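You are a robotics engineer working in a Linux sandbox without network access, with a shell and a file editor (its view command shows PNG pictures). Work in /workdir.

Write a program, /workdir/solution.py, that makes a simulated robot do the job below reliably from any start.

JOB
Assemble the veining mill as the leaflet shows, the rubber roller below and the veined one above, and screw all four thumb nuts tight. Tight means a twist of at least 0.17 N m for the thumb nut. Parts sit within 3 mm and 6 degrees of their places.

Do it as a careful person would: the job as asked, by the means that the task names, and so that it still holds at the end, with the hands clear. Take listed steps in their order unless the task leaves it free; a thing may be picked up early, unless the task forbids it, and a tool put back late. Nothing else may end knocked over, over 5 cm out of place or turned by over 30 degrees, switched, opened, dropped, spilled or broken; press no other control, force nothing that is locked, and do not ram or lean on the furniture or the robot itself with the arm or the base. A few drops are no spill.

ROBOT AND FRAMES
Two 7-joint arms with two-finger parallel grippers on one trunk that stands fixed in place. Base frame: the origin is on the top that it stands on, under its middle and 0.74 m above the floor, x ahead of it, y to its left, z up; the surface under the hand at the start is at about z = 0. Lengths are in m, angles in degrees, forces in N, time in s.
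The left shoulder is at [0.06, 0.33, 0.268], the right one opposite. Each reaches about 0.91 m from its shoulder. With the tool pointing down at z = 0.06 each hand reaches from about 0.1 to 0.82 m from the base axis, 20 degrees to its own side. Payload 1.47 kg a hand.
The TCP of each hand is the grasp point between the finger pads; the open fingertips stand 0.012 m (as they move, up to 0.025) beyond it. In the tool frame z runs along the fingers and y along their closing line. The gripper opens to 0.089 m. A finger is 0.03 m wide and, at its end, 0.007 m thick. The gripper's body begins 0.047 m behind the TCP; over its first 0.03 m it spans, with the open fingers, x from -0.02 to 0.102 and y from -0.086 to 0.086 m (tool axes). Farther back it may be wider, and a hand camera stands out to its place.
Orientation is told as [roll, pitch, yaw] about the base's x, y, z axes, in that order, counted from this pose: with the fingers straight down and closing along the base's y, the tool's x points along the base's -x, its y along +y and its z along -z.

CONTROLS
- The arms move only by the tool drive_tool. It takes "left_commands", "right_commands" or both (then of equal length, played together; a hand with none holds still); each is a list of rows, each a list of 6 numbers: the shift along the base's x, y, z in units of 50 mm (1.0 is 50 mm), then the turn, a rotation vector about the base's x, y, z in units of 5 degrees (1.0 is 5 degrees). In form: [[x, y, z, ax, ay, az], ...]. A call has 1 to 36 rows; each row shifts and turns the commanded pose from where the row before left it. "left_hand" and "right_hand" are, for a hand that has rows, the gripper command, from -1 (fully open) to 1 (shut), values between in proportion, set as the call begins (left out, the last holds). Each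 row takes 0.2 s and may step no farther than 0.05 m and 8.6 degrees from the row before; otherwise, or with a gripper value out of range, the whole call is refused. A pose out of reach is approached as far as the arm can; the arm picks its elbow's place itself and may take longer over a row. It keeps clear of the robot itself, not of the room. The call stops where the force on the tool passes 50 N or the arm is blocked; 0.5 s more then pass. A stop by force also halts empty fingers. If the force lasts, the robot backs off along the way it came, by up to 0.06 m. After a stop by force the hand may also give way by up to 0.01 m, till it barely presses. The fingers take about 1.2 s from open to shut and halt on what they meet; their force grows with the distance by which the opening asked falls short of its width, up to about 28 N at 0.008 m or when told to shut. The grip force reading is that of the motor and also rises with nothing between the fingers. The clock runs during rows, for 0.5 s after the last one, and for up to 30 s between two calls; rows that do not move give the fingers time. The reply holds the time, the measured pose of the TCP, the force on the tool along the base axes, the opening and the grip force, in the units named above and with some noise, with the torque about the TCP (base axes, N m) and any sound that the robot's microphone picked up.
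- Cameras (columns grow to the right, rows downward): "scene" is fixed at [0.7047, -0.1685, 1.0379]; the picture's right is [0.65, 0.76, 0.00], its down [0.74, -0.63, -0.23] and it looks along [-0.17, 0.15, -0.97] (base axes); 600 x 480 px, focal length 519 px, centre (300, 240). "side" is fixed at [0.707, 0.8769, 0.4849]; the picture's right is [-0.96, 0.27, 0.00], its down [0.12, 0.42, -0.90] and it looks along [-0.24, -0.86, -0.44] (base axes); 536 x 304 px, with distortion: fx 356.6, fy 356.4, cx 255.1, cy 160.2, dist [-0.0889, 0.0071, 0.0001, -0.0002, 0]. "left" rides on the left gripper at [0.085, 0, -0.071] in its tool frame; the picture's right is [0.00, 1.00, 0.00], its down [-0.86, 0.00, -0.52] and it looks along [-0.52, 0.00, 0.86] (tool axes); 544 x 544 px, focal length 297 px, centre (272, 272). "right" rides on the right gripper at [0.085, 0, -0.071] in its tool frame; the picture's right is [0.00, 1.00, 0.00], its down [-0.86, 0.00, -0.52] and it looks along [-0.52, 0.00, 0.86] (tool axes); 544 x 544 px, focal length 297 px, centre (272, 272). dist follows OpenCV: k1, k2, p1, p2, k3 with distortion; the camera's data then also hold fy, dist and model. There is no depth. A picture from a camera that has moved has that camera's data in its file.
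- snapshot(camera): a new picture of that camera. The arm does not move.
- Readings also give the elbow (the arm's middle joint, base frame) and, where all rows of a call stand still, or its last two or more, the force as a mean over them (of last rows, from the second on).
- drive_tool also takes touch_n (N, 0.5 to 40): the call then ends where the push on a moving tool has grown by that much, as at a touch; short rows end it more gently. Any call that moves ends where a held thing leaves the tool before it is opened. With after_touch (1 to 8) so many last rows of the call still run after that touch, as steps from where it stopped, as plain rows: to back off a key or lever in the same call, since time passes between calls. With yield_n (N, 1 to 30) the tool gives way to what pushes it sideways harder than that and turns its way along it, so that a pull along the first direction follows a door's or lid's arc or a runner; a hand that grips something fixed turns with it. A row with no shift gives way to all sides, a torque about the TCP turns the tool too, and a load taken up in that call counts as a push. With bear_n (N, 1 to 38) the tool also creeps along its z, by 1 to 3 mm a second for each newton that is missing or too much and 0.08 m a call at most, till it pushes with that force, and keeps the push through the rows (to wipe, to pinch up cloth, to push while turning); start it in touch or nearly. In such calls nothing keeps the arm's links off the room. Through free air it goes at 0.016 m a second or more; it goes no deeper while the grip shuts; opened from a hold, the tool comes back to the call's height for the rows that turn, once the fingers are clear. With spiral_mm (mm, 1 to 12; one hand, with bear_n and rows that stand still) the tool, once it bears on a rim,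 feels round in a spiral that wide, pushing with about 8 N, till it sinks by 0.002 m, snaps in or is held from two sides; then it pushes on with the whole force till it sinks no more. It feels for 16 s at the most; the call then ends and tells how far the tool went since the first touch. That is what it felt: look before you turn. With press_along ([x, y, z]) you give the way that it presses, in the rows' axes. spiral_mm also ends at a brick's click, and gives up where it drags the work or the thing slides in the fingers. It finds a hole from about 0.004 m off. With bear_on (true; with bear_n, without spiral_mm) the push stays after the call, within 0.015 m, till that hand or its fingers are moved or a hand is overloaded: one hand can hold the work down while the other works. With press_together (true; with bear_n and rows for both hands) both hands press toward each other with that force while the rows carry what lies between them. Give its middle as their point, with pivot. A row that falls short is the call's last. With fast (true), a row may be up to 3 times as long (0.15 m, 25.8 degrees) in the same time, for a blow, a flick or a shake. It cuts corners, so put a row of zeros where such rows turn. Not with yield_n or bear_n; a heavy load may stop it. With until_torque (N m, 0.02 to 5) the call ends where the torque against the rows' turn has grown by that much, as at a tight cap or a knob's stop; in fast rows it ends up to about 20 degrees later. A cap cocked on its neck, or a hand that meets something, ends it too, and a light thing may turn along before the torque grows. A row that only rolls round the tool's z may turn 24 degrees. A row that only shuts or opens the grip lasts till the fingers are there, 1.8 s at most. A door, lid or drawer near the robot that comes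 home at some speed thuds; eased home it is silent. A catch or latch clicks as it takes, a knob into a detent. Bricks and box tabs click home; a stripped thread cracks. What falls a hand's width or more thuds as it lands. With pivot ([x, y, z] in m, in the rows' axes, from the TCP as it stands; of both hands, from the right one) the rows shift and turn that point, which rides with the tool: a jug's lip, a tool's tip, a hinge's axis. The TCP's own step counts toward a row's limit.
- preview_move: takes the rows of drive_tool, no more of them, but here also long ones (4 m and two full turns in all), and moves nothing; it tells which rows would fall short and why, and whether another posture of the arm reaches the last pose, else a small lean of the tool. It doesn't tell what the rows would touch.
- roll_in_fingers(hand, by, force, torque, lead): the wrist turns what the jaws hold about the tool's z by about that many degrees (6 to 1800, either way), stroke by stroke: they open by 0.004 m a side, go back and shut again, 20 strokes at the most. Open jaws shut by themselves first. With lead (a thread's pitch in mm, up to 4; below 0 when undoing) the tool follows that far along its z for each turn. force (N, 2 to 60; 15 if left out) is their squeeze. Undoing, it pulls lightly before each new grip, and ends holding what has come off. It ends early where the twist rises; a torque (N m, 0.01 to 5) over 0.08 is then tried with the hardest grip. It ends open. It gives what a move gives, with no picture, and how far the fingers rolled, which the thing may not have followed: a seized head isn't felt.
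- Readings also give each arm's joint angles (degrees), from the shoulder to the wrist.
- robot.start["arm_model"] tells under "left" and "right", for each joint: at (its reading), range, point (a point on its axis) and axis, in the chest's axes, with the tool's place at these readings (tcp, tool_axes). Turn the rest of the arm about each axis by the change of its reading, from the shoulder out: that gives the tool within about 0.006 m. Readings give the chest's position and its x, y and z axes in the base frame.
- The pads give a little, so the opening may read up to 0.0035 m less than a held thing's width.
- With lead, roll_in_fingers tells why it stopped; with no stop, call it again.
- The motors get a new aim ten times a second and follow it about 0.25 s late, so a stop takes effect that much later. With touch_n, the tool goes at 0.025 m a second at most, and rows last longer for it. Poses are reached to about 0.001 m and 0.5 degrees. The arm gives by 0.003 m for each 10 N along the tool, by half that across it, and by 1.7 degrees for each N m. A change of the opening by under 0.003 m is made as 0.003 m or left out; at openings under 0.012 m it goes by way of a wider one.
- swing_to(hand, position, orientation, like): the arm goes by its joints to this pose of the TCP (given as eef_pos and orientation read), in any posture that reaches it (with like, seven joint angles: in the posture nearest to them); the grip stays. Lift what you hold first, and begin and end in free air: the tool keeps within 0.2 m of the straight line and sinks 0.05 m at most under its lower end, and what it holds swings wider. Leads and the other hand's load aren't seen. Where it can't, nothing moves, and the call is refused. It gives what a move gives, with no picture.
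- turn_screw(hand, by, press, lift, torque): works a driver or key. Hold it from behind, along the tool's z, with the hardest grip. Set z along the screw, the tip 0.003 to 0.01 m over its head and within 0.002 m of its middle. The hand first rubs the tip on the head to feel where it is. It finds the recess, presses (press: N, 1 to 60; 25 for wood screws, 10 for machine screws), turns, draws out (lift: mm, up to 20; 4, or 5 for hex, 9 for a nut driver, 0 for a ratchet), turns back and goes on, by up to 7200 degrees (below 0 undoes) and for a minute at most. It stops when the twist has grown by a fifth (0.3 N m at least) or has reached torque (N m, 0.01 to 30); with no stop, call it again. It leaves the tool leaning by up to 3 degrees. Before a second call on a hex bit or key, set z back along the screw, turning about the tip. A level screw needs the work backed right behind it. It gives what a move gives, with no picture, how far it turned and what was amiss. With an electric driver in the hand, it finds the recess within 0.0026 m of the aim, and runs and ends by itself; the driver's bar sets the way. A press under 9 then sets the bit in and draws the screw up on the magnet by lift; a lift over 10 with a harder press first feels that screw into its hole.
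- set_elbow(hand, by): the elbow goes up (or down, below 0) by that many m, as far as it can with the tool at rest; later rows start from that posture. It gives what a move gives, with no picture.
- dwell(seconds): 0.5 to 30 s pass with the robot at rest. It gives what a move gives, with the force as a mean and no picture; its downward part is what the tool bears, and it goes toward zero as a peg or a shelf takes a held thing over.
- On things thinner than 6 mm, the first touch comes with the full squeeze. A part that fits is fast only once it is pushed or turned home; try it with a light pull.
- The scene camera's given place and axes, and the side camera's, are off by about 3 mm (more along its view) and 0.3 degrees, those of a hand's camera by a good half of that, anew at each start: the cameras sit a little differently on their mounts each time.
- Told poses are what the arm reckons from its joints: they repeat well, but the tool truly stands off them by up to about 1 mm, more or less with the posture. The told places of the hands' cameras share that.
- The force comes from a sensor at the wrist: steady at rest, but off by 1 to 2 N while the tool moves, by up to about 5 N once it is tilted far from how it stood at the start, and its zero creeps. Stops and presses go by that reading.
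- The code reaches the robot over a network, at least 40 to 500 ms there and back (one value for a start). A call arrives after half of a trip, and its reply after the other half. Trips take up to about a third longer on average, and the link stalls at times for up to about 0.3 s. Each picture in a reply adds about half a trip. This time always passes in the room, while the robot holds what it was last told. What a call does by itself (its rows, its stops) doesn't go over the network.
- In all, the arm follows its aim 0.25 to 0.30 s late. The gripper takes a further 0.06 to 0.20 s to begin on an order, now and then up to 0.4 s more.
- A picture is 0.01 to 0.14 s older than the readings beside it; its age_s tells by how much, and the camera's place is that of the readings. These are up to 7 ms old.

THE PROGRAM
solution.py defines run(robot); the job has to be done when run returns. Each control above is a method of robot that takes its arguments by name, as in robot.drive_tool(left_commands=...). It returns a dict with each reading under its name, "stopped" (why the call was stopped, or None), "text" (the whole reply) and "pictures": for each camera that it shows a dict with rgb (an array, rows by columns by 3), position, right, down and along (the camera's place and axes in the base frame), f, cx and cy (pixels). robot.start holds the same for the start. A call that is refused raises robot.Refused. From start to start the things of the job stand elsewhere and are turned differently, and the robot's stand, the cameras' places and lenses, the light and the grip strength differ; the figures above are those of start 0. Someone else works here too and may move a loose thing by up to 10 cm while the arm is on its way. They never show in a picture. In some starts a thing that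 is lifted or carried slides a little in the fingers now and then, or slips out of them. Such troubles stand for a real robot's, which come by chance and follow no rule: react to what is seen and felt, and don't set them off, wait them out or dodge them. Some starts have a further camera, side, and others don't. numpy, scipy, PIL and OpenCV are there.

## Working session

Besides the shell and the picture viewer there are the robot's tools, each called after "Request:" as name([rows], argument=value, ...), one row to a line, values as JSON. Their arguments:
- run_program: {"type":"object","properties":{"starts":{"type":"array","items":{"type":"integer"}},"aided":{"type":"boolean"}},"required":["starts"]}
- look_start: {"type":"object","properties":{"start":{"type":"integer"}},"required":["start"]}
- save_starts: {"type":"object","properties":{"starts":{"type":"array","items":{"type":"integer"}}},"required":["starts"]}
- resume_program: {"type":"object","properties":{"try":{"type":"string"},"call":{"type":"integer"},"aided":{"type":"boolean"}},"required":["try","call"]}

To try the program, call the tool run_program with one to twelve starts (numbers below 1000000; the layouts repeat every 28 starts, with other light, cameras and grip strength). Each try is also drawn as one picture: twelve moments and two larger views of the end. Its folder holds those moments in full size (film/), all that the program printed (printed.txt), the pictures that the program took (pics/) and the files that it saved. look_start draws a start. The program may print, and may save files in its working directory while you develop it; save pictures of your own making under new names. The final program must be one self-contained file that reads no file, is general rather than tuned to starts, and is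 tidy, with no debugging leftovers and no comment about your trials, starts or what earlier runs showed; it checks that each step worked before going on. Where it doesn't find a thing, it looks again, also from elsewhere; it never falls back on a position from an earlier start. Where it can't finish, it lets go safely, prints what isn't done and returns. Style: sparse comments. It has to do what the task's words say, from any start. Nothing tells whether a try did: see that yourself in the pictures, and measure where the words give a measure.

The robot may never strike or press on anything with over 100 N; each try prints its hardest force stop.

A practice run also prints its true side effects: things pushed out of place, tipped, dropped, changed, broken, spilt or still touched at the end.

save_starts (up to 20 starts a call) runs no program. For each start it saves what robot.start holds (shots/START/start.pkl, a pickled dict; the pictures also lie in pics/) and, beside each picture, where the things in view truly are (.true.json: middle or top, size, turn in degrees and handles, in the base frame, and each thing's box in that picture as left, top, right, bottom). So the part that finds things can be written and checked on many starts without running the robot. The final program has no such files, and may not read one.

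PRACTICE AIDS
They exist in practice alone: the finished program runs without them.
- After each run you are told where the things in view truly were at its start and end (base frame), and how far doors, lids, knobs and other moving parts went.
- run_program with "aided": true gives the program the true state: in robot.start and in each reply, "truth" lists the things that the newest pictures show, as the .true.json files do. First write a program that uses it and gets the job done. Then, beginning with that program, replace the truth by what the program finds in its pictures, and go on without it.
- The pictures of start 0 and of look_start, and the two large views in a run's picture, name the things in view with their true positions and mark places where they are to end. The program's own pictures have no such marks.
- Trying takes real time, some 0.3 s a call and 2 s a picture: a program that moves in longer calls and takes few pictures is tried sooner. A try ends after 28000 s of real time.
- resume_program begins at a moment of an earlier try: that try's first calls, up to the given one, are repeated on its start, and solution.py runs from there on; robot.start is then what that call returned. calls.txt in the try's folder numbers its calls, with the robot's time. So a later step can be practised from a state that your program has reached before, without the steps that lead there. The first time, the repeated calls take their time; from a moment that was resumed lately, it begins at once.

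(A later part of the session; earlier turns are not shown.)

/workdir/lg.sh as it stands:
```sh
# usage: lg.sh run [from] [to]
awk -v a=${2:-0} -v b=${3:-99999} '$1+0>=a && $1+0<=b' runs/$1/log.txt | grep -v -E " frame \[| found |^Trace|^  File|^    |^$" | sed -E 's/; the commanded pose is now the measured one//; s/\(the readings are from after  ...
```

```bash
cd /workdir; W=160 sh lg.sh 024_start1 85 490 | awk '/ down /{n++; if(n>4&&n%6)next} /lag/{n=0} {print}' | cut -c1-150
```

```text
 87 139.2 hover [-0.0002 0.0004 -0. ] 0.3 0.4 <o001>
 89 144.9 gripped 0.0581 27.3 [0.4,0.2,-0.4,-0,-0.2,-0.1] [ 0.2 0.2 -0.3] 
 90 146.8 STOP stopped in row 6 (right hand): the held thing left the tool 
 90 146.8 carry stopped in row 6 (right hand): the held thing left the tool [630.9,-134.2,119.9,180,4.9,27.8] 0.0119 
 90 146.8 trouble the arm was stopped on its way 
 92 149.3 plan feed plate True ('left',0.9,0.074,[360.1,267.3,68.8,180,5,24.9],[-0,-5,59.8,-180,5,-90],[475,20,82.3,180,5,0]) 
 98 157.6 hover [ 0.0003 0.0005 -0. ] 0.5 0.34 <o002>
 100 163.2 gripped 0.0581 27.3 [-0.5,0,0.1,-0,-0.1,-0.1] [0.3 0.5 0.6] 
 105 170.1 in hand [0.5,1.5,-0.4] [0.17 0.14 0.6 ] 0.46 <o003>
 106 171.9 lag [ 0. -0.3] 
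 108 176.0 down False height 0.4 stop 0.0 [ 1.5 -0.2] [1.4 0.2] [2.2 1.2 3. ] 
 112 179.8 seated [0.2,-0.9,0.1,-0.6,-0.1,0.2] 0.63 <o004>
 112 179.8 ===== feed plate [ 0. 44. 14.] 
 124 196.6 inspect feed plate [ 0.6232 -0.1308 0.0351] 2 0.39 
 124 196.6 plan feed plate True ('right',1.1,0.074,[618.7,-133.1,68.8,-180,-5,27],[-0,-5,59.8,180,-5,90],[377,20,82.3,180,-5,0]) 
 129 207.7 hover [-0.0006 0.0003 -0. ] 0.3 0.48 <o005>
 131 213.3 gripped 0.0581 27.5 [0.2,-0.4,0.1,-0,0.1,0.2] [ 0. -0.1 0. ] 
 136 220.7 in hand [-0.3,-0.6,0.5] [-4.18 0.27 6.27] 0.37 <o006>
 137 222.2 lag [0.2 0. ] 
 139 225.7 down True height 9.9 stop 0.0 [0.9 0.5] [0.7 0.5] [ 0. -0.6 0.4] 
 141 228.6 down True height 9.9 stop 0.0 [0.3 0.3] [1. 0.8] [-0.3 0.3 0.7] 
 143 231.1 down True height 9.8 stop 0.0 [0.1 0.6] [1.1 0.6] [-0.2 0.4 0.1] 
 145 233.3 down True height 9.9 stop 0.0 [ 0.3 -0.3] [1.4 0.3] [-0.1 -0.4 0.4] 
 149 237.9 down True height 8.5 stop 0.0 [-0. 0.] [-2.4 0.4] [ 0.1 -0.3 0.1] 
 161 251.7 down True height 9.8 stop 0.0 [ 0.5 -0.4] [1.2 0.4] [-0.4 -0.4 -0.1] 
 173 265.9 down True height 9.6 stop 0.0 [0.6 0.3] [ 1.3 -0.6] [-0.1 -0.1 0. ] 
 185 279.6 down True height 7.7 stop 0.0 [ 0. -0.3] [-3.1 -0.2] [-0.1 -0.9 0. ] 
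 197 293.9 down True height 9.8 stop 0.0 [-0.1 0.8] [1.4 2.5] [-0.4 -0.4 0.6] 
 209 308.1 down True height 9.7 stop 0.0 [ 0.5 -0.2] [ 2. -1.9] [-0.5 0.1 0.7] 
 211 310.6 trouble the part does not go in 
 216 319.5 in hand [-0.2,-0.4,0.1] [-1.81 -0.33 2.01] 0.46 <o007>
 217 322.8 stand True [-0.1,0.1,0.2,0.1,0,0.2] [-0.1 0.1 0.2] 
 230 339.8 inspect feed plate [ 0.623 -0.1304 0.0353] 2 0.4 
 230 339.8 plan feed plate True ('right',1.4,0.074,[627.5,-128.2,68.8,180,5,26.1],[-0,-5,59.8,-180,5,-90],[377,20,82.3,-180,5,-180]) 
 235 350.5 hover [-0.0003 -0.0003 -0. ] 0.3 0.42 <o008>
 237 356.1 gripped 0.0581 27.2 [0.2,-0.2,0.4,-0,-0.1,-0.1] [-0.3 0.1 0.2] 
 242 364.5 in hand [0.2,-2.7,0.1] [ 3.34 -0.22 -2.15] 0.49 <o009>
 243 366.2 lag [-0.2 0.2] 
 245 368.7 down True height 17.8 stop -0.0 [-0.9 0.5] [-0.7 0.4] [-1.7 0.4 0.8] 
 247 371.1 down True height 17.5 stop -0.0 [-0.2 -0.1] [-0.9 0.3] [-0.2 -0.2 -1. ] 
 249 373.5 down True height 18.0 stop -0.0 [0. 0.3] [-0.9 0.6] [-0.3 -0.3 0.2] 
 251 375.9 down True height 18.7 stop -0.0 [-1.2 0.5] [0.2 0.4] [-2.6 -0.1 1.3] 
 255 380.7 down True height 17.9 stop -0.0 [-0.3 -0.1] [-0.8 0.6] [-0.4 -0.3 0.2] 
 267 396.6 down True height 4.0 stop -0.0 [-0.4 -0.3] [-1.2 0.4] [-1. 0.1 0.2] 
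 279 410.4 down True height 4.0 stop -0.0 [0.1 0. ] [-1.2 -0.3] [-0.9 -0.1 0.4] 
 291 424.5 down True height 4.0 stop -0.0 [0.6 0.6] [-1.6 0.5] [ 0.1 -0.1 0. ] 
 303 439.1 down True height 4.0 stop -0.0 [0.3 1.4] [-1.2 -0.4] [0. 0.3 0.3] 
 313 450.5 trouble the part does not go in 
 318 459.1 in hand [-0.2,-0.8,0.2] [-1.9 -0.39 5.09] 0.44 <o010>
 319 462.2 stand False [0.6,-0.1,2.1,-0.2,-0.1,0.3] [-0.7 0.4 2.4] 
 332 479.6 inspect feed plate [ 0.625 -0.1301 0.0352] 0 0.42 
 332 479.6 plan feed plate True ('right',3,0.074,[629.5,-127.9,68.8,-180,-5,-154],[-0,-5,59.8,180,-5,90],[377,20,82.3,180,-5,0]) 
 337 494.4 hover [-0.0005 -0.0008 -0. ] 0.0 0.44 <o011>
 339 500.1 gripped 0.0581 27.4 [-0.1,0.1,0.3,-0.2,0.1,0.1] [-0.5 0.2 0.4] 
 344 508.4 in hand [-0.1,1.4,-0.1] [-0.57 -0.35 1.61] 0.3 <o012>
 345 510.1 lag [ 0. -0.] 
 347 514.2 down False height 0.6 stop 0.0 [1. 0.3] [1. 0.3] [ 1. -1.5 4.5] 
 351 518.6 seated [-0.4,1.1,-0.5,2,-0,0.1] 0.5 <o013>
 351 518.6 ===== bottom bearing [-58. 0. 14.] 
 351 518.6 plan bottom bearing True ('left',8.7,0.04,[619.5,334.9,50,180,-0,90.6],[-0,-0,41,-180,0,-90],[426,-38,97.9,180,-0,0]) 
 357 530.1 hover [ 0.0008 0.0026 -0. ] 0.5 -0.34 <o014>
 357 530.1 trouble the part is not where it was 
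 370 549.3 inspect bottom bearing [0.2777 0.2668 0.02 ] 22 0.63 
 370 549.3 plan bottom bearing True ('right',20.1,0.04,[271.7,274.5,51.2,162.8,-4,49],[0,9.6,44.2,180,10,90],[435.6,-38,99.8,180,10,0]) 
 376 564.9 hover [-0.0004 -0.0008 0. ] 0.0 0.62 <o015>
 378 570.9 gripped 0.0241 28.4 [-0.6,-0,-0.6,-0.2,-0,0] [-0.5 -0.4 2. ] 
 379 573.0 STOP stopped in row 9 (right hand): the held thing left the tool 
 379 573.0 carry stopped in row 9 (right hand): the held thing left the tool [271,272.6,154.7,162.7,-4,49] 0.0 
 379 573.0 trouble the arm was stopped on its way 
 404 612.8 inspect bottom bearing [0.6013 0.3827 0.0216] 1 0.58 
 404 612.8 plan bottom bearing True ('left',8.7,0.04,[601.3,382.7,50,180,0,94.5],[0,0,41,180,0,90],[426,-38,97.9,180,-0,0]) 
 409 623.8 hover [ 0.0002 0.0001 -0. ] 0.1 0.56 <o016>
 411 629.0 gripped 0.0241 28.6 [-0.1,-0.4,0.2,0.1,-0,-0.2] [0.3 0.2 0.2] 
 416 637.1 in hand [0.2,-1,-0] [-2.72 0.43 5.2 ] 0.65 <o017>
 417 638.8 lag [ 0.4 -0.1] 
 419 642.2 down True height 90.8 stop 34.5 [ 1. -1.] [ 0.5 -0.9] [0.6 0.1 0.7] 
 421 644.4 down True height 91.3 stop 34.5 [ 1.1 -0.4] [ 1.6 -1.3] [0.3 0.5 0.3] 
 423 647.0 down True height 91.0 stop 34.5 [ 1.3 -0.6] [ 2. -0.5] [0.5 0.3 0.4] 
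 425 649.3 down True height 91.0 stop 34.5 [ 0.8 -0.5] [ 2.5 -1. ] [0.3 0.6 0.5] 
 429 654.1 down True height 88.9 stop 34.5 [ 0.7 -0.1] [-1.9 -0.5] [-0.2 0.7 0.3] 
 441 668.5 down True height 91.1 stop 34.5 [ 0.9 -0.9] [1.3 0. ] [0.5 0.4 0.3] 
 453 682.6 down True height 91.1 stop 34.5 [ 0.6 -0.1] [ 1. -0.9] [0.2 0.7 0.5] 
 463 697.0 seated [-0.3,0.1,0.7,-0,-0.1,-0.4] 0.31 <o018>
 463 697.0 ===== bottom bearing [58. 0. 14.] 
 476 714.6 inspect bottom bearing [0.2542 0.2955 0.0126] 89 0.57 
 476 714.6 plan bottom bearing False None 
 476 714.6 detour middle bearing 1 ('left',2.3,[280.2,337.6,60.1,-179.9,9.2,-23],[422.1,253.1,60.5,180,30,-23.1]) 
 481 736.3 hover [-0. -0. -0.] 0.2 0.6 <o019>
 483 741.4 gripped 0.0241 27.9 [0.4,0.5,-0.4,-0.2,0.2,-0.1] [0.8 0.4 0.4] 
 488 754.9 in hand [0.2,-0,-0.1] [-0.58 -0.05 -0.26] 0.67 <o020>
 489 758.4 stand True [0.6,0.1,0.4,-0,-0,-0] [0.3 0.4 1.9] 
```

```bash
cd /workdir; ls; wc -l src/*; cat build.sh; cat lg.sh; cat quick.py
```

```text
bak
base.py
build.sh
calib.pkl
data.py
dev.py
devtail.py
ev.py
exp.py
geo.py
lg.sh
m1.py
m2.py
m3.py
mount9L.pkl
mounts.pkl
o1.txt
o2.txt
pics
quick.py
rec.py
runs
sc28.pkl
sc29.pkl
shots
sim.py
solution.py
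src
start0
t.py
tf.py
tools_truth.py
tp.py
v
   86 src/a_geom.py
  126 src/b_shape.py
  149 src/c_view.py
  101 src/d_parts.py
  190 src/e_arm.py
  247 src/f_find.py
  235 src/g_plan.py
  442 src/h_job.py
 1576 total
cd /workdir; cat src/*.py devtail.py > solution.py; python -c "exec(open('solution.py').read())"
# usage: lg.sh run [from] [to]
awk -v a=${2:-0} -v b=${3:-99999} '$1+0>=a && $1+0<=b' runs/$1/log.txt | grep -v -E " frame \[| found |^Trace|^  File|^    |^$" | sed -E 's/; the commanded pose is now the measured one//; s/\(the readings are from after the stop\)//; s/, /,/g; s/\.0([],])/\1/g; s/ +/ /g' | cut -c1-${W:-190}
def _screw(self,arm,nut):
    self.load=None; arm.roll(100,lead=1.0,torque=0.12); return True
Job.screw=_screw
_cs=Job.check_seat
def _check(self,arm,part,place):
    if part.kind is NUT: place=lift(place,0.0057); part.pose=self.scene.mill@place
    return _cs(self,arm,part,place)
Job.check_seat=_check
```

```bash
cd /workdir; cat src/a_geom.py src/b_shape.py src/c_view.py
```

```text
"""Assembles the veining mill: finds the parts with the hand cameras, fits them by touch and tightens the nuts."""
import collections
import functools
import itertools

import cv2
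import numpy as np
from scipy import ndimage
from scipy.spatial.transform import Rotation

MM = 0.001
X, Y, Z = np.eye(3)


# ---------------------------------------------------------------- poses (4 x 4 matrices)

def unit(v):
    return v / (np.linalg.norm(v, axis=-1, keepdims=True) + 1e-12)


def shift(*xyz):
    T = np.eye(4)
    T[:3, 3] = np.ravel(xyz)
    return T


def lift(T, height):
    return shift(0, 0, height) @ T


def turn(axis, degrees):
    return twist(np.r_[0, 0, 0, np.asarray(axis) * np.radians(degrees)])


def twist(v):
    T = shift(v[:3])
    T[:3, :3] = cv2.Rodrigues(np.asarray(v[3:], float))[0]
    return T


def untwist(T):
    return np.r_[T[:3, 3], Rotation.from_matrix(T[:3, :3]).as_rotvec()]


def inv(T):
    U = np.eye(4)
    U[:3, :3] = T[:3, :3].T
    U[:3, 3] = -T[:3, 3] @ T[:3, :3]
    return U


def apply(T, P):
    return P @ T[:3, :3].T + T[:3, 3]


def about(point, T):
    return shift(point) @ T @ shift(-np.asarray(point))


def angle(a, b):
    return np.degrees(np.arccos(np.clip(unit(a) @ unit(b), -1, 1)))


def align(a, b):
    """The smallest turn that takes direction a to direction b."""
    axis = np.cross(a, b)
    if np.linalg.norm(axis) < 1e-9:
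        axis = np.cross(a, X if abs(a[0]) < 0.9 else Y)
    return turn(unit(axis), angle(a, b))


def heading(v):
    return np.degrees(np.arctan2(v[1], v[0]))


def apart(A, B):
    """Distance and angle between two poses."""
    d = untwist(inv(A) @ B)
    return np.linalg.norm(d[:3]), np.degrees(np.linalg.norm(d[3:]))


def between(A, B, share):
    T = twist(np.r_[0, 0, 0, untwist(B @ inv(A))[3:] * share]) @ A
    T[:3, 3] = A[:3, 3] + share * (B[:3, 3] - A[:3, 3])
    return T


# ---------------------------------------------------------------- shapes (sizes in mm)

class Block:
    """A box, or with an axis the cylinder that fills it; a size is a range or a half width."""

    def __init__(self, x, y, z, axis=None, cut=False):
        self.lo, self.hi = np.array([(-s, s) if np.isscalar(s) else s for s in (x, y, z)], float).T * MM
        self.mid, self.half = (self.lo + self.hi) / 2, (self.hi - self.lo) / 2
        self.axis, self.cut = axis, cut
        if axis is not None:
            self.along, self.u, self.v = np.roll(np.eye(3), -axis, 0)
            self.radius, self.length = self.half @ self.u, self.half @ self.along

    def distance(self, P):
        """How far the points lie outside; below zero inside."""
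        d = np.abs(P - self.mid)
        if self.axis is None:
            out = np.moveaxis(d - self.half, -1, 0)
        else:
            out = np.array([d @ self.along - self.length, np.hypot(d @ self.u, d @ self.v) - self.radius])
        return np.sqrt((np.maximum(out, 0) ** 2).sum(0)) + np.minimum(out.max(0), 0)

    def skin(self, step):
        """Points all over the surface."""
        if self.axis is None:
            P = lattice(*(np.linspace(-h, h, int(np.ceil(2 * h / step)) + 1) for h in self.half))
            return self.mid + P[(np.abs(P) >= self.half - 1e-9).any(1)]
        ring = self.ring(max(8, round(2 * np.pi * self.radius / step)))
        rings = [(self.radius, s) for s in np.linspace(-self.length, self.length, int(np.ceil(2 * self.length / step)) + 1)]
        rings += [(r, s * self.length) for r in np.arange(self.radius - step, 0, -step) for s in (-1, 1)]
        return np.vstack([self.mid + r * ring + s * self.along for r, s in rings])

    def ring(self, n):
        a = (np.arange(n)[:, None] + 0.5) * 2 * np.pi / n
        return np.cos(a) * self.u + np.sin(a) * self.v

    def corners(self):
        if self.axis is None:
            return self.mid + self.half * lattice((-1, 1), (-1, 1), (-1, 1))
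        return np.vstack([self.mid + self.radius * self.ring(20) + s * self.length * self.along for s in (-1, 1)])

    def edges(self, step):
        """Points and tangents wherever this block may give the shape an edge."""
        if self.axis is None:
            for a, u, v in (np.roll(np.eye(3), k, 0) for k in range(3)):
                for i, j in itertools.product((-1, 1), repeat=2):
                    yield line(self.mid + self.half * (i * u + j * v), a, self.half @ a, step)
            return
        ring = self.ring(max(10, round(2 * np.pi * self.radius / step)))
        for s in (-1, 1):
            yield self.mid + self.radius * ring + s * self.length * self.along, np.cross(self.along, ring)
            if self.cut:
                yield line(self.mid + s * self.radius * self.u, self.along, self.length, step)


def lattice(*axes):
    return np.stack(np.meshgrid(*axes, indexing="ij"), -1).reshape(-1, len(axes))


def line(mid, along, half, step):
    n = max(1, round(2 * half / step))
    return mid + ((np.arange(n)[:, None] + 0.5) * 2 / n - 1) * half * along, np.tile(along, (n, 1))


class Shape:
    def __init__(self, blocks, step=2.0, cell=0.5):
        self.blocks, self.step, self.cell = blocks, step * MM, cell * MM
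        self.solids = [b for b in blocks if not b.cut]
        self.hull = np.vstack([b.corners() for b in self.solids])
        self.lo, self.hi = np.min([b.lo for b in self.solids], 0), np.max([b.hi for b in self.solids], 0)
        self.mid, self.reach = (self.lo + self.hi) / 2, np.linalg.norm(self.hi - self.lo) / 2
        self.grid = None
        skin = np.vstack([b.skin(max(2 * self.step, self.reach / 12)) for b in self.solids])
        self.skin = skin[self.holds(skin - 0.002 * (skin - self.mid))]
        P, T = (np.vstack(a) for a in zip(*(e for b in blocks for e in b.edges(self.step))))
        u = unit(np.cross(T, np.eye(3)[np.abs(T).argmin(1)]))
        a = (np.arange(16)[:, None, None] + 0.5) * np.pi / 8
        round_about = np.cos(a) * u + np.sin(a) * np.cross(T, u)
        free = ~self.holds(P + 0.2 * MM * round_about)
        count = free.sum(0)
        crease = (np.abs(count - 12) <= 1) | (np.abs(count - 4) <= 1)
        self.points, self.tangents, self.convex = P[crease], T[crease], count[crease] > 8
        self.outward = unit((round_about * free[..., None]).sum(0))[crease]

    def holds(self, P):
        inside = np.zeros(P.shape[:-1], bool)
        for b in self.blocks:
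            inside = inside & (b.distance(P) > 0) if b.cut else inside | (b.distance(P) <= 0)
        return inside

    def distance(self, P):
        return np.min([b.distance(P) for b in self.solids], 0)

    def hides(self, P, eye):
        """Whether the shape lies between these points and the eye."""
        if self.grid is None:
            axes = [np.arange(a - 0.5 * self.cell, b + 1.5 * self.cell, self.cell) for a, b in zip(self.lo, self.hi)]
            self.grid = self.holds(lattice(*axes)).reshape([len(a) for a in axes])
        way = unit(eye - P).astype(np.float32)
        steps = np.cumsum(np.minimum(1.2 ** np.arange(60), 0.07 * self.reach / self.cell)).astype(np.float32)
        steps = steps[steps < 2 * self.reach / self.cell]
        at = ((P - self.lo) / self.cell + 1).astype(np.float32)
        index = [np.clip((at[:, k, None] + way[:, k, None] * steps).astype(int), 0, n - 1)
                 for k, n in enumerate(self.grid.shape)]
        return self.grid[tuple(index)].any(1)

    def outline(self, eye):
        """The edges seen from the eye: points, tangents, outward normals and which of them are contours."""
        sight = unit(eye - self.points)
        facing = (sight * self.outward).sum(1)
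        aside = np.abs((sight * np.cross(self.tangents, self.outward)).sum(1))
        seen = np.where(self.convex, facing + aside > 0.02, facing - aside > 0.15)
        found = [(self.points[seen], self.tangents[seen], self.outward[seen], (facing < aside)[seen])]
        for b in self.solids:
            if b.axis is not None:
                d = (eye - b.mid) * (1 - b.along)
                c = min(1.0, b.radius / np.linalg.norm(d))
                for s in (-1, 1):
                    n = c * unit(d) + s * np.sqrt(1 - c * c) * np.cross(b.along, unit(d))
                    P, T = line(b.mid + b.radius * n, b.along, b.length, self.step)
                    found.append((P, T, np.tile(n, (len(P), 1)), np.ones(len(P), bool)))
        P, T, N, contour = (np.concatenate(a) for a in zip(*found))
        seen = ~self.hides(P + N * self.cell, eye)
        return P[seen], T[seen], N[seen], contour[seen]


# ---------------------------------------------------------------- pictures and edge fitting

class View:
    """A picture with its camera. mount is a one-item list: the hand camera's measured offset from its told place."""

    def __init__(self, picture, mount, screens=()):
        self.rgb, self.f = np.ascontiguousarray(picture["rgb"]), picture["f"]
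        self.centre = np.array([picture["cx"], picture["cy"]]) - 0.5
        if "dist" in picture:
            K = np.array([[self.f, 0, self.centre[0]], [0, picture.get("fy", self.f), self.centre[1]], [0, 0, 1]])
            self.rgb = cv2.undistort(self.rgb, K, np.array(picture["dist"], float), None, K * [[1], [self.f / K[1, 1]], [1]])
            self.centre[1] *= self.f / K[1, 1]
        self.told = shift(picture["position"])
        axes = np.array([picture[k] for k in ("right", "down", "along")]).T
        self.told[:3, :3] = Rotation.from_matrix(axes).as_matrix()
        self.mount, self.screens = mount, list(screens)
        self.size = np.array(self.rgb.shape[1::-1])
        logs = np.log(cv2.GaussianBlur(self.rgb.astype(np.float32), (0, 0), 0.6) + 25)
        self.tones = cv2.transform(logs, np.array([[0.3, 0.5, 0.2], [0.7, -0.7, 0], [0.35, 0.35, -0.7]], np.float32))

    @property
    def pose(self):
        return self.told @ self.mount[0]

    @property
    def eye(self):
        return self.pose[:3, 3]

    def project(self, P):
        C = apply(inv(self.pose), P)
        return self.centre + self.f * C[..., :2] / np.maximum(C[..., 2:], 1e-3)

    def rays(self, uv):
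        d = (np.asarray(uv) - self.centre) / self.f
        return np.concatenate([d, np.ones(d.shape[:-1] + (1,))], -1) @ self.pose[:3, :3].T

    def ground(self, uv, z):
        d = self.rays(uv)
        return self.eye + d * ((z - self.eye[2]) / np.minimum(d[..., 2:], -1e-3))

    def sees(self, P, screens=(), border=4):
        """Whether the points are in the picture and behind none of the screens, each a pose and a block."""
        uv = self.project(P)
        seen = ((uv > border) & (uv < self.size - 1 - border)).all(-1)
        screens = self.screens + list(screens)
        if not screens or not seen.any():
            return seen
        poses, mid, half = (np.array(a) for a in zip(*((T, b.mid, b.half) for T, b in screens)))
        eye, start = (np.einsum("k...i,kij->k...j", Q - poses[:, None, :3, 3], poses[:, :3, :3]) - mid[:, None]
                      for Q in (self.eye[None], P.mean(0, keepdims=True)))
        near = crosses(start, eye, half[:, None] + np.linalg.norm(P - P.mean(0), axis=1).max())[:, 0]
        for k in np.flatnonzero(near):
            seen &= ~crosses(apply(inv(poses[k]), P) - mid[k], eye[k], half[k])
        return seen


def crosses(start, end, half):
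    """Whether lines pass through a box about the origin."""
    way = end - start + 1e-12
    a, b = (-half - start) / way, (half - start) / way
    enter, leave = np.minimum(a, b).max(-1), np.maximum(a, b).min(-1)
    return (enter < leave) & (enter < 1) & (leave > 0.004)


def sample(image, uv):
    uv = uv.astype(np.float32)
    return cv2.remap(image, uv[..., 0], uv[..., 1], cv2.INTER_LINEAR, borderMode=cv2.BORDER_REPLICATE)


class Edges:
    """The brightness and colour steps that a view shows across the edges of a shape at a pose."""

    def __init__(self, view, shape, pose, reach, screens=()):
        P, T, N, contour = shape.outline(apply(inv(pose), view.eye))
        P, T, N = apply(pose, P), T @ pose[:3, :3].T, N @ pose[:3, :3].T
        plane = np.cross(T, unit(P - view.eye))
        keep = view.sees(P, screens) & (np.linalg.norm(plane, axis=1) > 0.25)
        self.count = keep.sum()
        if not self.count:
            return
        P, N, plane = P[keep], N[keep], plane[keep]
        self.weight = np.linalg.norm(plane, axis=1) * np.where(contour[keep], 1.0, 0.6)
        self.points, self.contour = P, contour[keep]
        plane *= np.where((plane * N).sum(1, keepdims=True) < 0, -1, 1)
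        camera = view.pose
        C, local = apply(inv(camera), P), plane @ camera[:3, :3]
        self.uv, self.normal = view.project(P), unit(local[:, :2])
        local *= (view.f / C[:, 2] / np.linalg.norm(local[:, :2], axis=1))[:, None]
        pull = local @ camera[:3, :3].T
        self.by_pose = np.hstack([pull, np.cross(P - apply(pose, shape.mid), pull)])
        self.by_mount = -np.hstack([local, np.cross(C, local)])
        offsets = np.arange(-2 * reach - 3, 2 * reach + 4) / 2
        uv = self.uv[:, None] + offsets[:, None] * self.normal[:, None]
        side = self.normal[:, None, ::-1] * (1, -1) * 1.2
        rows = [sample(view.tones, uv + s * side) for s in (-1, 0, 1)]
        mean = sum(rows) / 3
        step = np.linalg.norm(mean[:, 2:] - mean[:, :-2], axis=2)
        askew = np.linalg.norm(rows[2] - rows[0], axis=2)[:, 1:-1] / 2.4
        before, here, after = step[:, :-2], step[:, 1:-1], step[:, 2:]
        peak = (here > before) & (here >= after)
        self.offsets = offsets[2:-2] + 0.25 * np.where(peak, (after - before) / (2 * here - before - after + 1e-9), 0)
        clean = np.maximum(here - 1.2 * askew[:, 1:-1], 0)
        self.strength = peak * clean ** 2 / (clean ** 2 + 0.035 ** 2) * (0.6 + 0.4 * clean / (clean + 0.1))

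    def match(self, moved, sigma):
        """For edges that have moved by so many pixels: where the steps draw them, and how firmly."""
        w = self.strength * np.exp(-0.5 * ((self.offsets - moved[:, None]) / sigma) ** 2)
        total = w.sum(1)
        return (w * self.offsets).sum(1) / (total + 1e-9), total / (total + 0.25) * self.weight, w.max(1)


def fit(shape, pose, views, reaches=(6, 3, 2), slack=(0.02, 0.5), screens=(), axes=np.eye(3), mount_slack=None):
    """Moves the pose till the shape's edges lie on those in the views; returns it with a score from 0 to 1.

    slack says how far the pose may be off (m and rad, in all or along each of the axes).
    With mount_slack the camera's offset on the hand is measured as well.
    """
    slack = np.r_[slack[0] * np.ones(3), slack[1] * np.ones(3)]
    if mount_slack:
        slack = np.r_[slack, np.repeat(mount_slack, 3)]
    gone, doubt = np.zeros(len(slack)), np.diag(slack ** -2)
    for k in (slice(0, 3), slice(3, 6)):
        doubt[k, k] = axes @ doubt[k, k] @ axes.T
    for reach in reaches:
        sets = [e for e in (Edges(v, shape, pose, reach, screens) for v in views) if e.count]
        if sum(e.count for e in sets) < 8:
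            return pose, 0.0
        if mount_slack:
            gone[6:] = untwist(views[0].mount[0])
        slopes = [np.hstack([e.by_pose, e.by_mount])[:, :len(slack)] for e in sets]
        J, step = np.vstack(slopes), np.zeros(len(slack))
        for sigma in np.maximum(reach * np.array([0.6, 0.5, 0.4, 0.33, 0.3]), 0.6):
            aim, w, _ = (np.concatenate(a) for a in zip(*(e.match(s @ step, sigma) for e, s in zip(sets, slopes))))
            w = w / (2 * sigma) ** 2
            step = np.linalg.solve(J.T @ (J * w[:, None]) + doubt, J.T @ (w * aim) - doubt @ gone)
        gone += step
        pose = about(apply(pose, shape.mid), twist(step[:6])) @ pose
        if mount_slack:
            views[0].mount[0] = views[0].mount[0] @ twist(step[6:])
    return pose, support(sets, np.concatenate([e.match(s @ step, 0.9)[2] for e, s in zip(sets, slopes)]))


def support(sets, matches):
    """The mean of how well the edges match in all, and of how well they do in the worst direction."""
    weights, across = np.concatenate([e.weight for e in sets]), unit(np.vstack([e.by_pose[:, :3] for e in sets]))
    mean, spare = np.average(matches, weights=weights), 0.01 * weights.sum() * np.eye(3)
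    found, wanted = (across.T @ (across * w[:, None]) for w in (weights * matches, weights))
    return (mean + np.linalg.eigvals(np.linalg.solve(wanted + spare, found + mean * spare)).real.min()) / 2
```

```bash
cd /workdir; cat src/d_parts.py src/e_arm.py
```

```text
# ---------------------------------------------------------------- the mill and its parts

def ramp(value, zero, one):
    return np.clip((value - zero) / (one - zero), 0, 1)


def paint(colour, tones):
    """How well tones, counted from those of the board's wood, fit a colour."""
    light, red, yellow = np.moveaxis(tones, -1, 0)
    green = ramp(red - 0.5 * yellow, -0.04, -0.08)
    if colour == "green":
        return green
    if colour == "blue":
        return ramp(yellow, -0.27, -0.36) * (1 - green)
    if colour == "red":
        return ramp(red, 0.2, 0.3)
    if colour == "brass":
        return np.maximum(ramp(yellow, 0.08, 0.16), ramp(yellow - red, 0.08, 0.14)) * ramp(red, 0.3, 0.2)
    low, high, warmest = GREYS[colour]
    grey = ramp(yellow, warmest + 0.04, warmest) * ramp(yellow, -0.36, -0.28) * (1 - green)
    return grey * ramp(light, low - 0.25, low) * ramp(light, high + 0.25, high)


def pair(x, y, z, **how):
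    """Two blocks mirrored in x."""
    return [Block(side, y, z, **how) for side in (x, (-x[1], -x[0]))]


def rod(radius, z, x=0, y=0, cut=False):
    return Block((x - radius, x + radius), (y - radius, y + radius), z, 2, cut)


def bearing(height, *grooves):
    return [Block(12, 13, (0, height)), *pair((8.5, 12), 18, (0, height)),
            *(Block(12, 6.4, (z - 6.4, z + 6.4), 0, cut=True) for z in grooves)]


def roller(end):
    return [Block(40, 20, 20, 0), Block(42.7, 11, 11, 0), Block((-72, end), 6, 6, 0)]


class Kind:
    """A sort of part, in the axes in which it sits in the mill.

    faces: where the jaws can take it, as (turn about z, width, half length, lowest z, highest z), the usual grip first.
    depth: how far the fingertips pass the top of that face. spin: the axis of a round part.
    entry, fall: how far above its seat it meets its guides, and may be let go. flips: half turns that leave it as it was.
    sway: the tilt from which it rights itself on a flat top.
    """

    def __init__(self, name, colour, blocks, seats, faces, depth, entry, fall=0, spin=None, flips="z", sway=12):
        self.name, self.colour, self.spin, self.sway = name, colour, spin, sway
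        self.seats = [shift(np.array(seat) * MM) for seat in seats]
        self.faces = [(degrees, *np.array(sizes) * MM) for degrees, *sizes in faces]
        self.depth, self.entry, self.fall = depth * MM, entry * MM, fall * MM
        large = max(b.half.max() for b in blocks) > 0.025
        self.shape = Shape(blocks, 2.0 if large else 1.5, 0.8 if large else 0.5)
        self.rough = Shape(blocks, 4.0 if large else 3.0, 1.0)
        self.alike = [np.eye(4)] + [about(self.shape.mid, turn({"x": X, "y": Y, "z": Z}[a], 180)) for a in flips]


GREYS = {"black": (-3, -0.45, -0.08), "rubber": (-0.9, -0.05, -0.08), "steel": (-0.5, 1, -0.065), "white": (-0.2, 1, -0.08)}
BOARD_HEIGHT = 0.009
POST, STUD, SOCKET = 58, 26, 44
STUDS = [(x, y) for x in (-POST, POST) for y in (-STUD, STUD)]


def on_both_posts(z):
    return [(-POST, 0, z), (POST, 0, z)]


FEED = Kind("feed plate", "white", [Block(12, 5, (0, 44)), Block(29, 20, (44, 48)), *pair((26.4, 29), 20, (48, 53))],
            [(0, -SOCKET, 13.5), (0, SOCKET, 13.5)], [(90, 58, 20, 44, 53), (0, 40, 29, 44, 48), (90, 24, 5, 0, 44), (0, 10, 12, 0, 44)],
            depth=16, entry=16, sway=0)
BOTTOM = Kind("bottom bearing", "white", bearing(26, 26), on_both_posts(13.5),
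              [(90, 24, 18, 0, 26), (0, 36, 12, 0, 26)], depth=10, entry=97, fall=45)
RUBBER = Kind("rubber roller", "rubber", roller(72), [(0, 0, 39.5)], [(0, 40, 40, -1, 1)], depth=5, entry=77, fall=35, spin=X)
MIDDLE = Kind("middle bearing", "blue", bearing(42, 0, 42), on_both_posts(39.5),
              [(90, 24, 18, 0, 42), (0, 36, 12, 0, 42)], depth=13, entry=71, fall=15, flips="xyz")
VEINED = Kind("veined roller", "brass", roller(81) + [Block((81, 95), 29, 29, 0)], [(0, 0, 81.5)], [(0, 40, 40, -1, 1)],
              depth=9, entry=35, fall=5, spin=X, flips="")
TOP = Kind("top bearing", "black", bearing(16, 0) + [rod(2.8, (16, 22))], on_both_posts(81.5),
           [(90, 24, 18, 0, 16), (0, 36, 12, 0, 16)], depth=8, entry=29, fall=22)
PAD = Kind("spring pad", "red", [rod(8.55, (0, 11)), rod(3.3, (0, 11), cut=True)], on_both_posts(97.5),
           [(90, 17.5, 1, 0, 11)], depth=7, entry=8, fall=4, spin=Z, flips="xyz", sway=36)
BAR = Kind("yoke bar", "steel", [Block(9, 36, (0, 9)), *(rod(3.4, (0, 9), y=y, cut=True) for y in (-STUD, STUD))],
           on_both_posts(110), [(90, 18, 36, 0, 9), (0, 72, 9, 0, 9)], depth=6.5, entry=21, fall=4, flips="xyz", sway=36)
NUT = Kind("thumb nut", "brass", [rod(7, (0, 4)), rod(11.9, (4, 15)), rod(3, (0, 15), cut=True)],
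           [(x, y, 119) for x, y in STUDS], [(90, 24, 1, 4, 15)], depth=10, entry=12, spin=Z, sway=24)
LEAFLET_ORDER = [FEED, BOTTOM, RUBBER, MIDDLE, VEINED, TOP, PAD, BAR, NUT]

FRAME = Shape([Block(84.5, 65.5, (0, 13)), *(rod(2.9, (110, 131), x, y) for x, y in STUDS)] + [
    b for s in (np.array([1, 1]), np.array([-1, -1])) for b in (
        Block(15.3, sorted(s * (35.7, 52.3)), (13, 29)), Block(12.3, sorted(s * (38.7, 49.3)), (13, 29), cut=True),
        *pair((50, 66), sorted(s * (13.4, 34.8)), (13, 107)), *pair((52, 64), sorted(s * (15.4, 34.8)), (107, 110)))], 3, 1.0)
BOARD = Block(409, (-210, 138), (-9, 0))
STANDS = pair((36, 74), (-162, -138), (0, 14)) + [
    Block((x - 5, x + 5), (y - 14, y + 14), (0, z)) for x in (-323, -207) for y, z in ((10, 36), (-110, 26))]
LEAFLET, LEAFLET_POSE = Block(212, (0, 150), (-10, 298)), shift(0, 0.142, 0) @ turn(X, -30)

# ---------------------------------------------------------------- arms

OPEN, TRAVEL = 0.089, 0.22
ELBOW_BACK = -0.105  # a wall stands behind the robot
LEFTMOST = {"left": 3, "right": 90}  # turned further, the left shoulder's housing meets the leaflet
DOWN = turn(Y, 180)
CAMERA = shift(0.085, 0, -0.071) @ turn(Y, -31.25) @ turn(Z, 90)


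def tool_pose(position, yaw, lean=0.0):
    return shift(position) @ turn(Z, yaw) @ turn(Y, lean) @ DOWN


def tip_reach(width):
    """How far the fingertips stand beyond the TCP; the fingers swing on links."""
    return 0.025 - 0.0507 + np.sqrt(0.0507 ** 2 - (width / 2 - 0.0105) ** 2)


def finger_blocks(width, spare=0.0):
    """Pad, backing and knuckle of both fingers in the tool frame."""
    base = np.array([0, width / 2, tip_reach(width)]) / MM
    boxes = np.array([[(-15, 0, -39), (15, 6.5, 0)], [(-8, 6, -40), (8, 13, -8)], [(-13, 1, -55), (13, 18, -39)]]) + base
    boxes = np.concatenate([boxes, np.sort(boxes * (1, -1, 1), axis=1)]) + [[-spare], [spare]]
    return [Block(*box.T) for box in boxes]


@functools.cache
def hand_skin(width):
    """Points on the fingers and on the rest of the hand, at an opening in whole mm."""
    side, tip = width / 2, tip_reach(width * MM) / MM
    links = [np.linspace((x, s * a[0], a[1]), (x, s * b[0], b[1]), 12) * MM for s in (-1, 1) for half, a, b in (
        (13, (side + 1, tip - 55), (22, -50)), (7, (side + 18, tip - 42), (side + 52, tip - 62)),
        (7, (side + 52, tip - 62), (side + 45, tip - 95))) for x in (-half, 0, half)]
    body = [Block((-20, 28), 50, (-90, -44)), Block((-32, 32), 45, (-150, -90)), Block((66, 105), 15, (-97, -58)),
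            Block((28, 70), 15, (-125, -92)), Block((-54, -25), 17, (-117, -78)), rod(45, (-290, -150))]
    return (np.vstack([b.skin(0.003 if k % 3 < 2 else 0.006) for k, b in enumerate(finger_blocks(width * MM))]),
            np.vstack(links + [b.skin(0.005 if k == 0 else 0.015) for k, b in enumerate(body)]))


def hand_screens(tool, width):
    return [(tool, b) for b in finger_blocks(width, 1.0) + [Block((-20, 30), 90, (-150, -42))]]


class Arm:
    def __init__(self, robot, name, latest):
        self.robot, self.name, self.latest = robot, name, latest
        self.model = {k: np.array(v, float) for k, v in robot.start["arm_model"][name].items()}
        self.chest = np.array(robot.start["chest position"])
        self.shoulder = self.chest + self.model["point"][0]
        self.mount = [np.eye(4)]
        self.aim = self.pose
        self.in_hand = inv(View(robot.start["pictures"][name], self.mount).told) @ self.pose

    def read(self, what):
        return np.array(self.latest[f"{self.name}_{what}"], float)

    @property
    def pose(self):
        T = shift(self.read("eef_pos"))
        T[:3, :3] = Rotation.from_euler("xyz", self.read("orientation"), degrees=True).as_matrix()
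        return T @ DOWN

    @property
    def width(self):
        return float(self.read("gripper_width"))

    def chain(self, joints):
        """The joints' points and axes and the tool's pose at these joint angles."""
        m, T, points, axes = self.model, shift(self.chest), [], []
        for point, axis, change in zip(m["point"], unit(m["axis"]), joints - m["at"]):
            points.append(apply(T, point))
            axes.append(T[:3, :3] @ axis)
            step = turn(axis, change)
            step[:3, 3] = point - step[:3, :3] @ point
            T = T @ step
        tool = shift(m["tcp"])
        tool[:3, :3] = m["tool_axes"].T
        return np.array(points), np.array(axes), T @ tool

    def posture(self, T):
        """Joint angles for a tool pose with the elbow upright, or None where it is out of reach."""
        way, sign = heading(T[:3, 3] - 0.2 * T[:3, 2] - self.shoulder), np.sign(self.model["axis"][0, 2])
        for facing in np.minimum(way + np.array([0, -14, 14]), LEFTMOST[self.name]):
            q = np.array([sign * facing, 10, sign * (way - facing), 110, 0, 60, 0])
            _, axes, now = self.chain(q)
            q[6] = np.degrees(untwist(T @ inv(now))[3:] @ axes[6])
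            for _ in range(25):
                points, axes, now = self.chain(q)
                miss = np.r_[T[:3, 3] - now[:3, 3], 0.3 * untwist(T @ inv(now))[3:]]
                if np.linalg.norm(miss) < 3e-4:
                    break
                J = np.vstack([np.cross(axes, now[:3, 3] - points).T, 0.3 * axes.T])[:, 1:]
                step = np.linalg.solve(J.T @ J + 1e-4 * np.eye(6), J.T @ miss)
                q[1:] += np.degrees(step * min(1, 0.4 / np.abs(step).max()))
            else:
                return None
            if points[3, 0] < ELBOW_BACK:
                return None
            q[6] = (q[6] + 180) % 360 - 180
            low, high = self.model["range"].T
            if (np.minimum(q - low, high - q) > (7, 7, 7, 3, 7, 7, 7)).all() and q[3] > 25 and q[5] > 15:
                return q
        return None

    def above(self, T, height):
        """The pose at this height at least, as far out from the shoulder as the arm needs there; or None."""
        raised, away = lift(T, max(0, height - T[2, 3])), unit((T[:3, 3] - self.shoulder) * (1, 1, 0))
        poses = (shift(away * out) @ raised for out in (0, 0.025, 0.05, 0.08))
        return next((P for P in poses if self.posture(P) is not None), None)

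    def call(self, control, **arguments):
        self.latest.update(getattr(self.robot, control)(**arguments))
        return self.latest

    def drive(self, path, width=None, still=0, **options):
        """Plays the poses as rows; returns why it stopped early, or None."""
        rows, before = [], self.aim
        for T in list(path) + [path[-1] if len(path) else self.aim] * still:
            rows.append(np.r_[(T[:3, 3] - before[:3, 3]) / 0.05, np.degrees(untwist(T @ inv(before))[3:]) / 5].tolist())
            before = T
        if width is not None:
            options[f"{self.name}_hand"] = float(np.clip(1 - 2 * width / OPEN, -1, 1))
        for k in range(0, len(rows), 36):
            stopped = self.call("drive_tool", **{f"{self.name}_commands": rows[k:k + 36]}, **options)["stopped"]
            if stopped:
                break
        if stopped and "row's line" in stopped:
            path = [self.aim, *path]
            line = [between(A, B, k / 10) for A, B in zip(path, path[1:]) for k in range(11)]
            self.aim = min(line, key=lambda T: np.dot(apart(T, self.pose), (1, 0.001)))
        else:
            self.aim = self.pose if stopped else before
        return stopped

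    def go(self, *targets, pace=0.04, **options):
        """Straight moves from the commanded pose through the targets; pace is a row's length, for all or for each."""
        path, before = [], self.aim
        for T, step in zip(targets, np.broadcast_to(pace, len(targets))):
            length, degrees = apart(before, T)
            n = max(1, int(np.ceil(max(length / step, degrees / 7.5) - 1e-6)))
            path += [between(before, T, (k + 1) / n) for k in range(n)]
            before = T
        return self.drive(path, **options)

    def bend(self, T, joints, pace=0.04):
        """A straight move on which the tool turns the way that the joints allow."""
        start, before = self.read("joint angles"), self.aim
        first, last = inv(self.chain(start)[2]) @ before, inv(self.chain(joints)[2]) @ T

        def at(share):
            pose = self.chain(start + share * (joints - start))[2] @ between(first, last, share)
            pose[:3, 3] = between(before, T, share)[:3, 3]
            return pose

        degrees = max(apart(at(k / 12), at((k + 1) / 12))[1] for k in range(12)) * 12
        n = int(max(apart(before, T)[0] / pace, degrees / 7.5)) + 1
        return self.drive([at((k + 1) / n) for k in range(n)])

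    def grip(self, width):
        return self.drive([], width, still=1)

    def swing(self, T):
        """Goes to a pose by the joints, or in a straight line where the tool would dip on that way."""
        joints = self.posture(T)
        heights = [self.chain(q)[2][2, 3] for q in np.linspace(self.read("joint angles"), joints, 11)]
        if min(heights) < min(heights[0], heights[-1], TRAVEL) - 0.008:
            return self.bend(T, joints)
        orientation = Rotation.from_matrix((T @ inv(DOWN))[:3, :3]).as_euler("xyz", degrees=True)
        try:
            stopped = self.call("swing_to", hand=self.name, position=T[:3, 3].tolist(), orientation=orientation.tolist(),
                                like=joints.tolist())["stopped"]
        except self.robot.Refused:
            return self.bend(T, joints)
        self.aim = self.pose if stopped else T
        return stopped

    def roll(self, degrees, **options):
        stopped = self.call("roll_in_fingers", hand=self.name, by=degrees, **options)["stopped"]
        self.aim = self.pose
        return stopped

    def look(self):
        """A picture at rest, with the camera placed by the same readings that the moves go by."""
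        self.call("dwell", seconds=0.5)
        view = View(self.call("snapshot", camera=self.name)["pictures"][self.name], self.mount)
        view.told[:3, 3] += (self.pose - view.told @ self.in_hand)[:3, 3]
        view.tool = view.told @ self.in_hand
        view.screens = hand_screens(view.tool, self.width)
        return view
```

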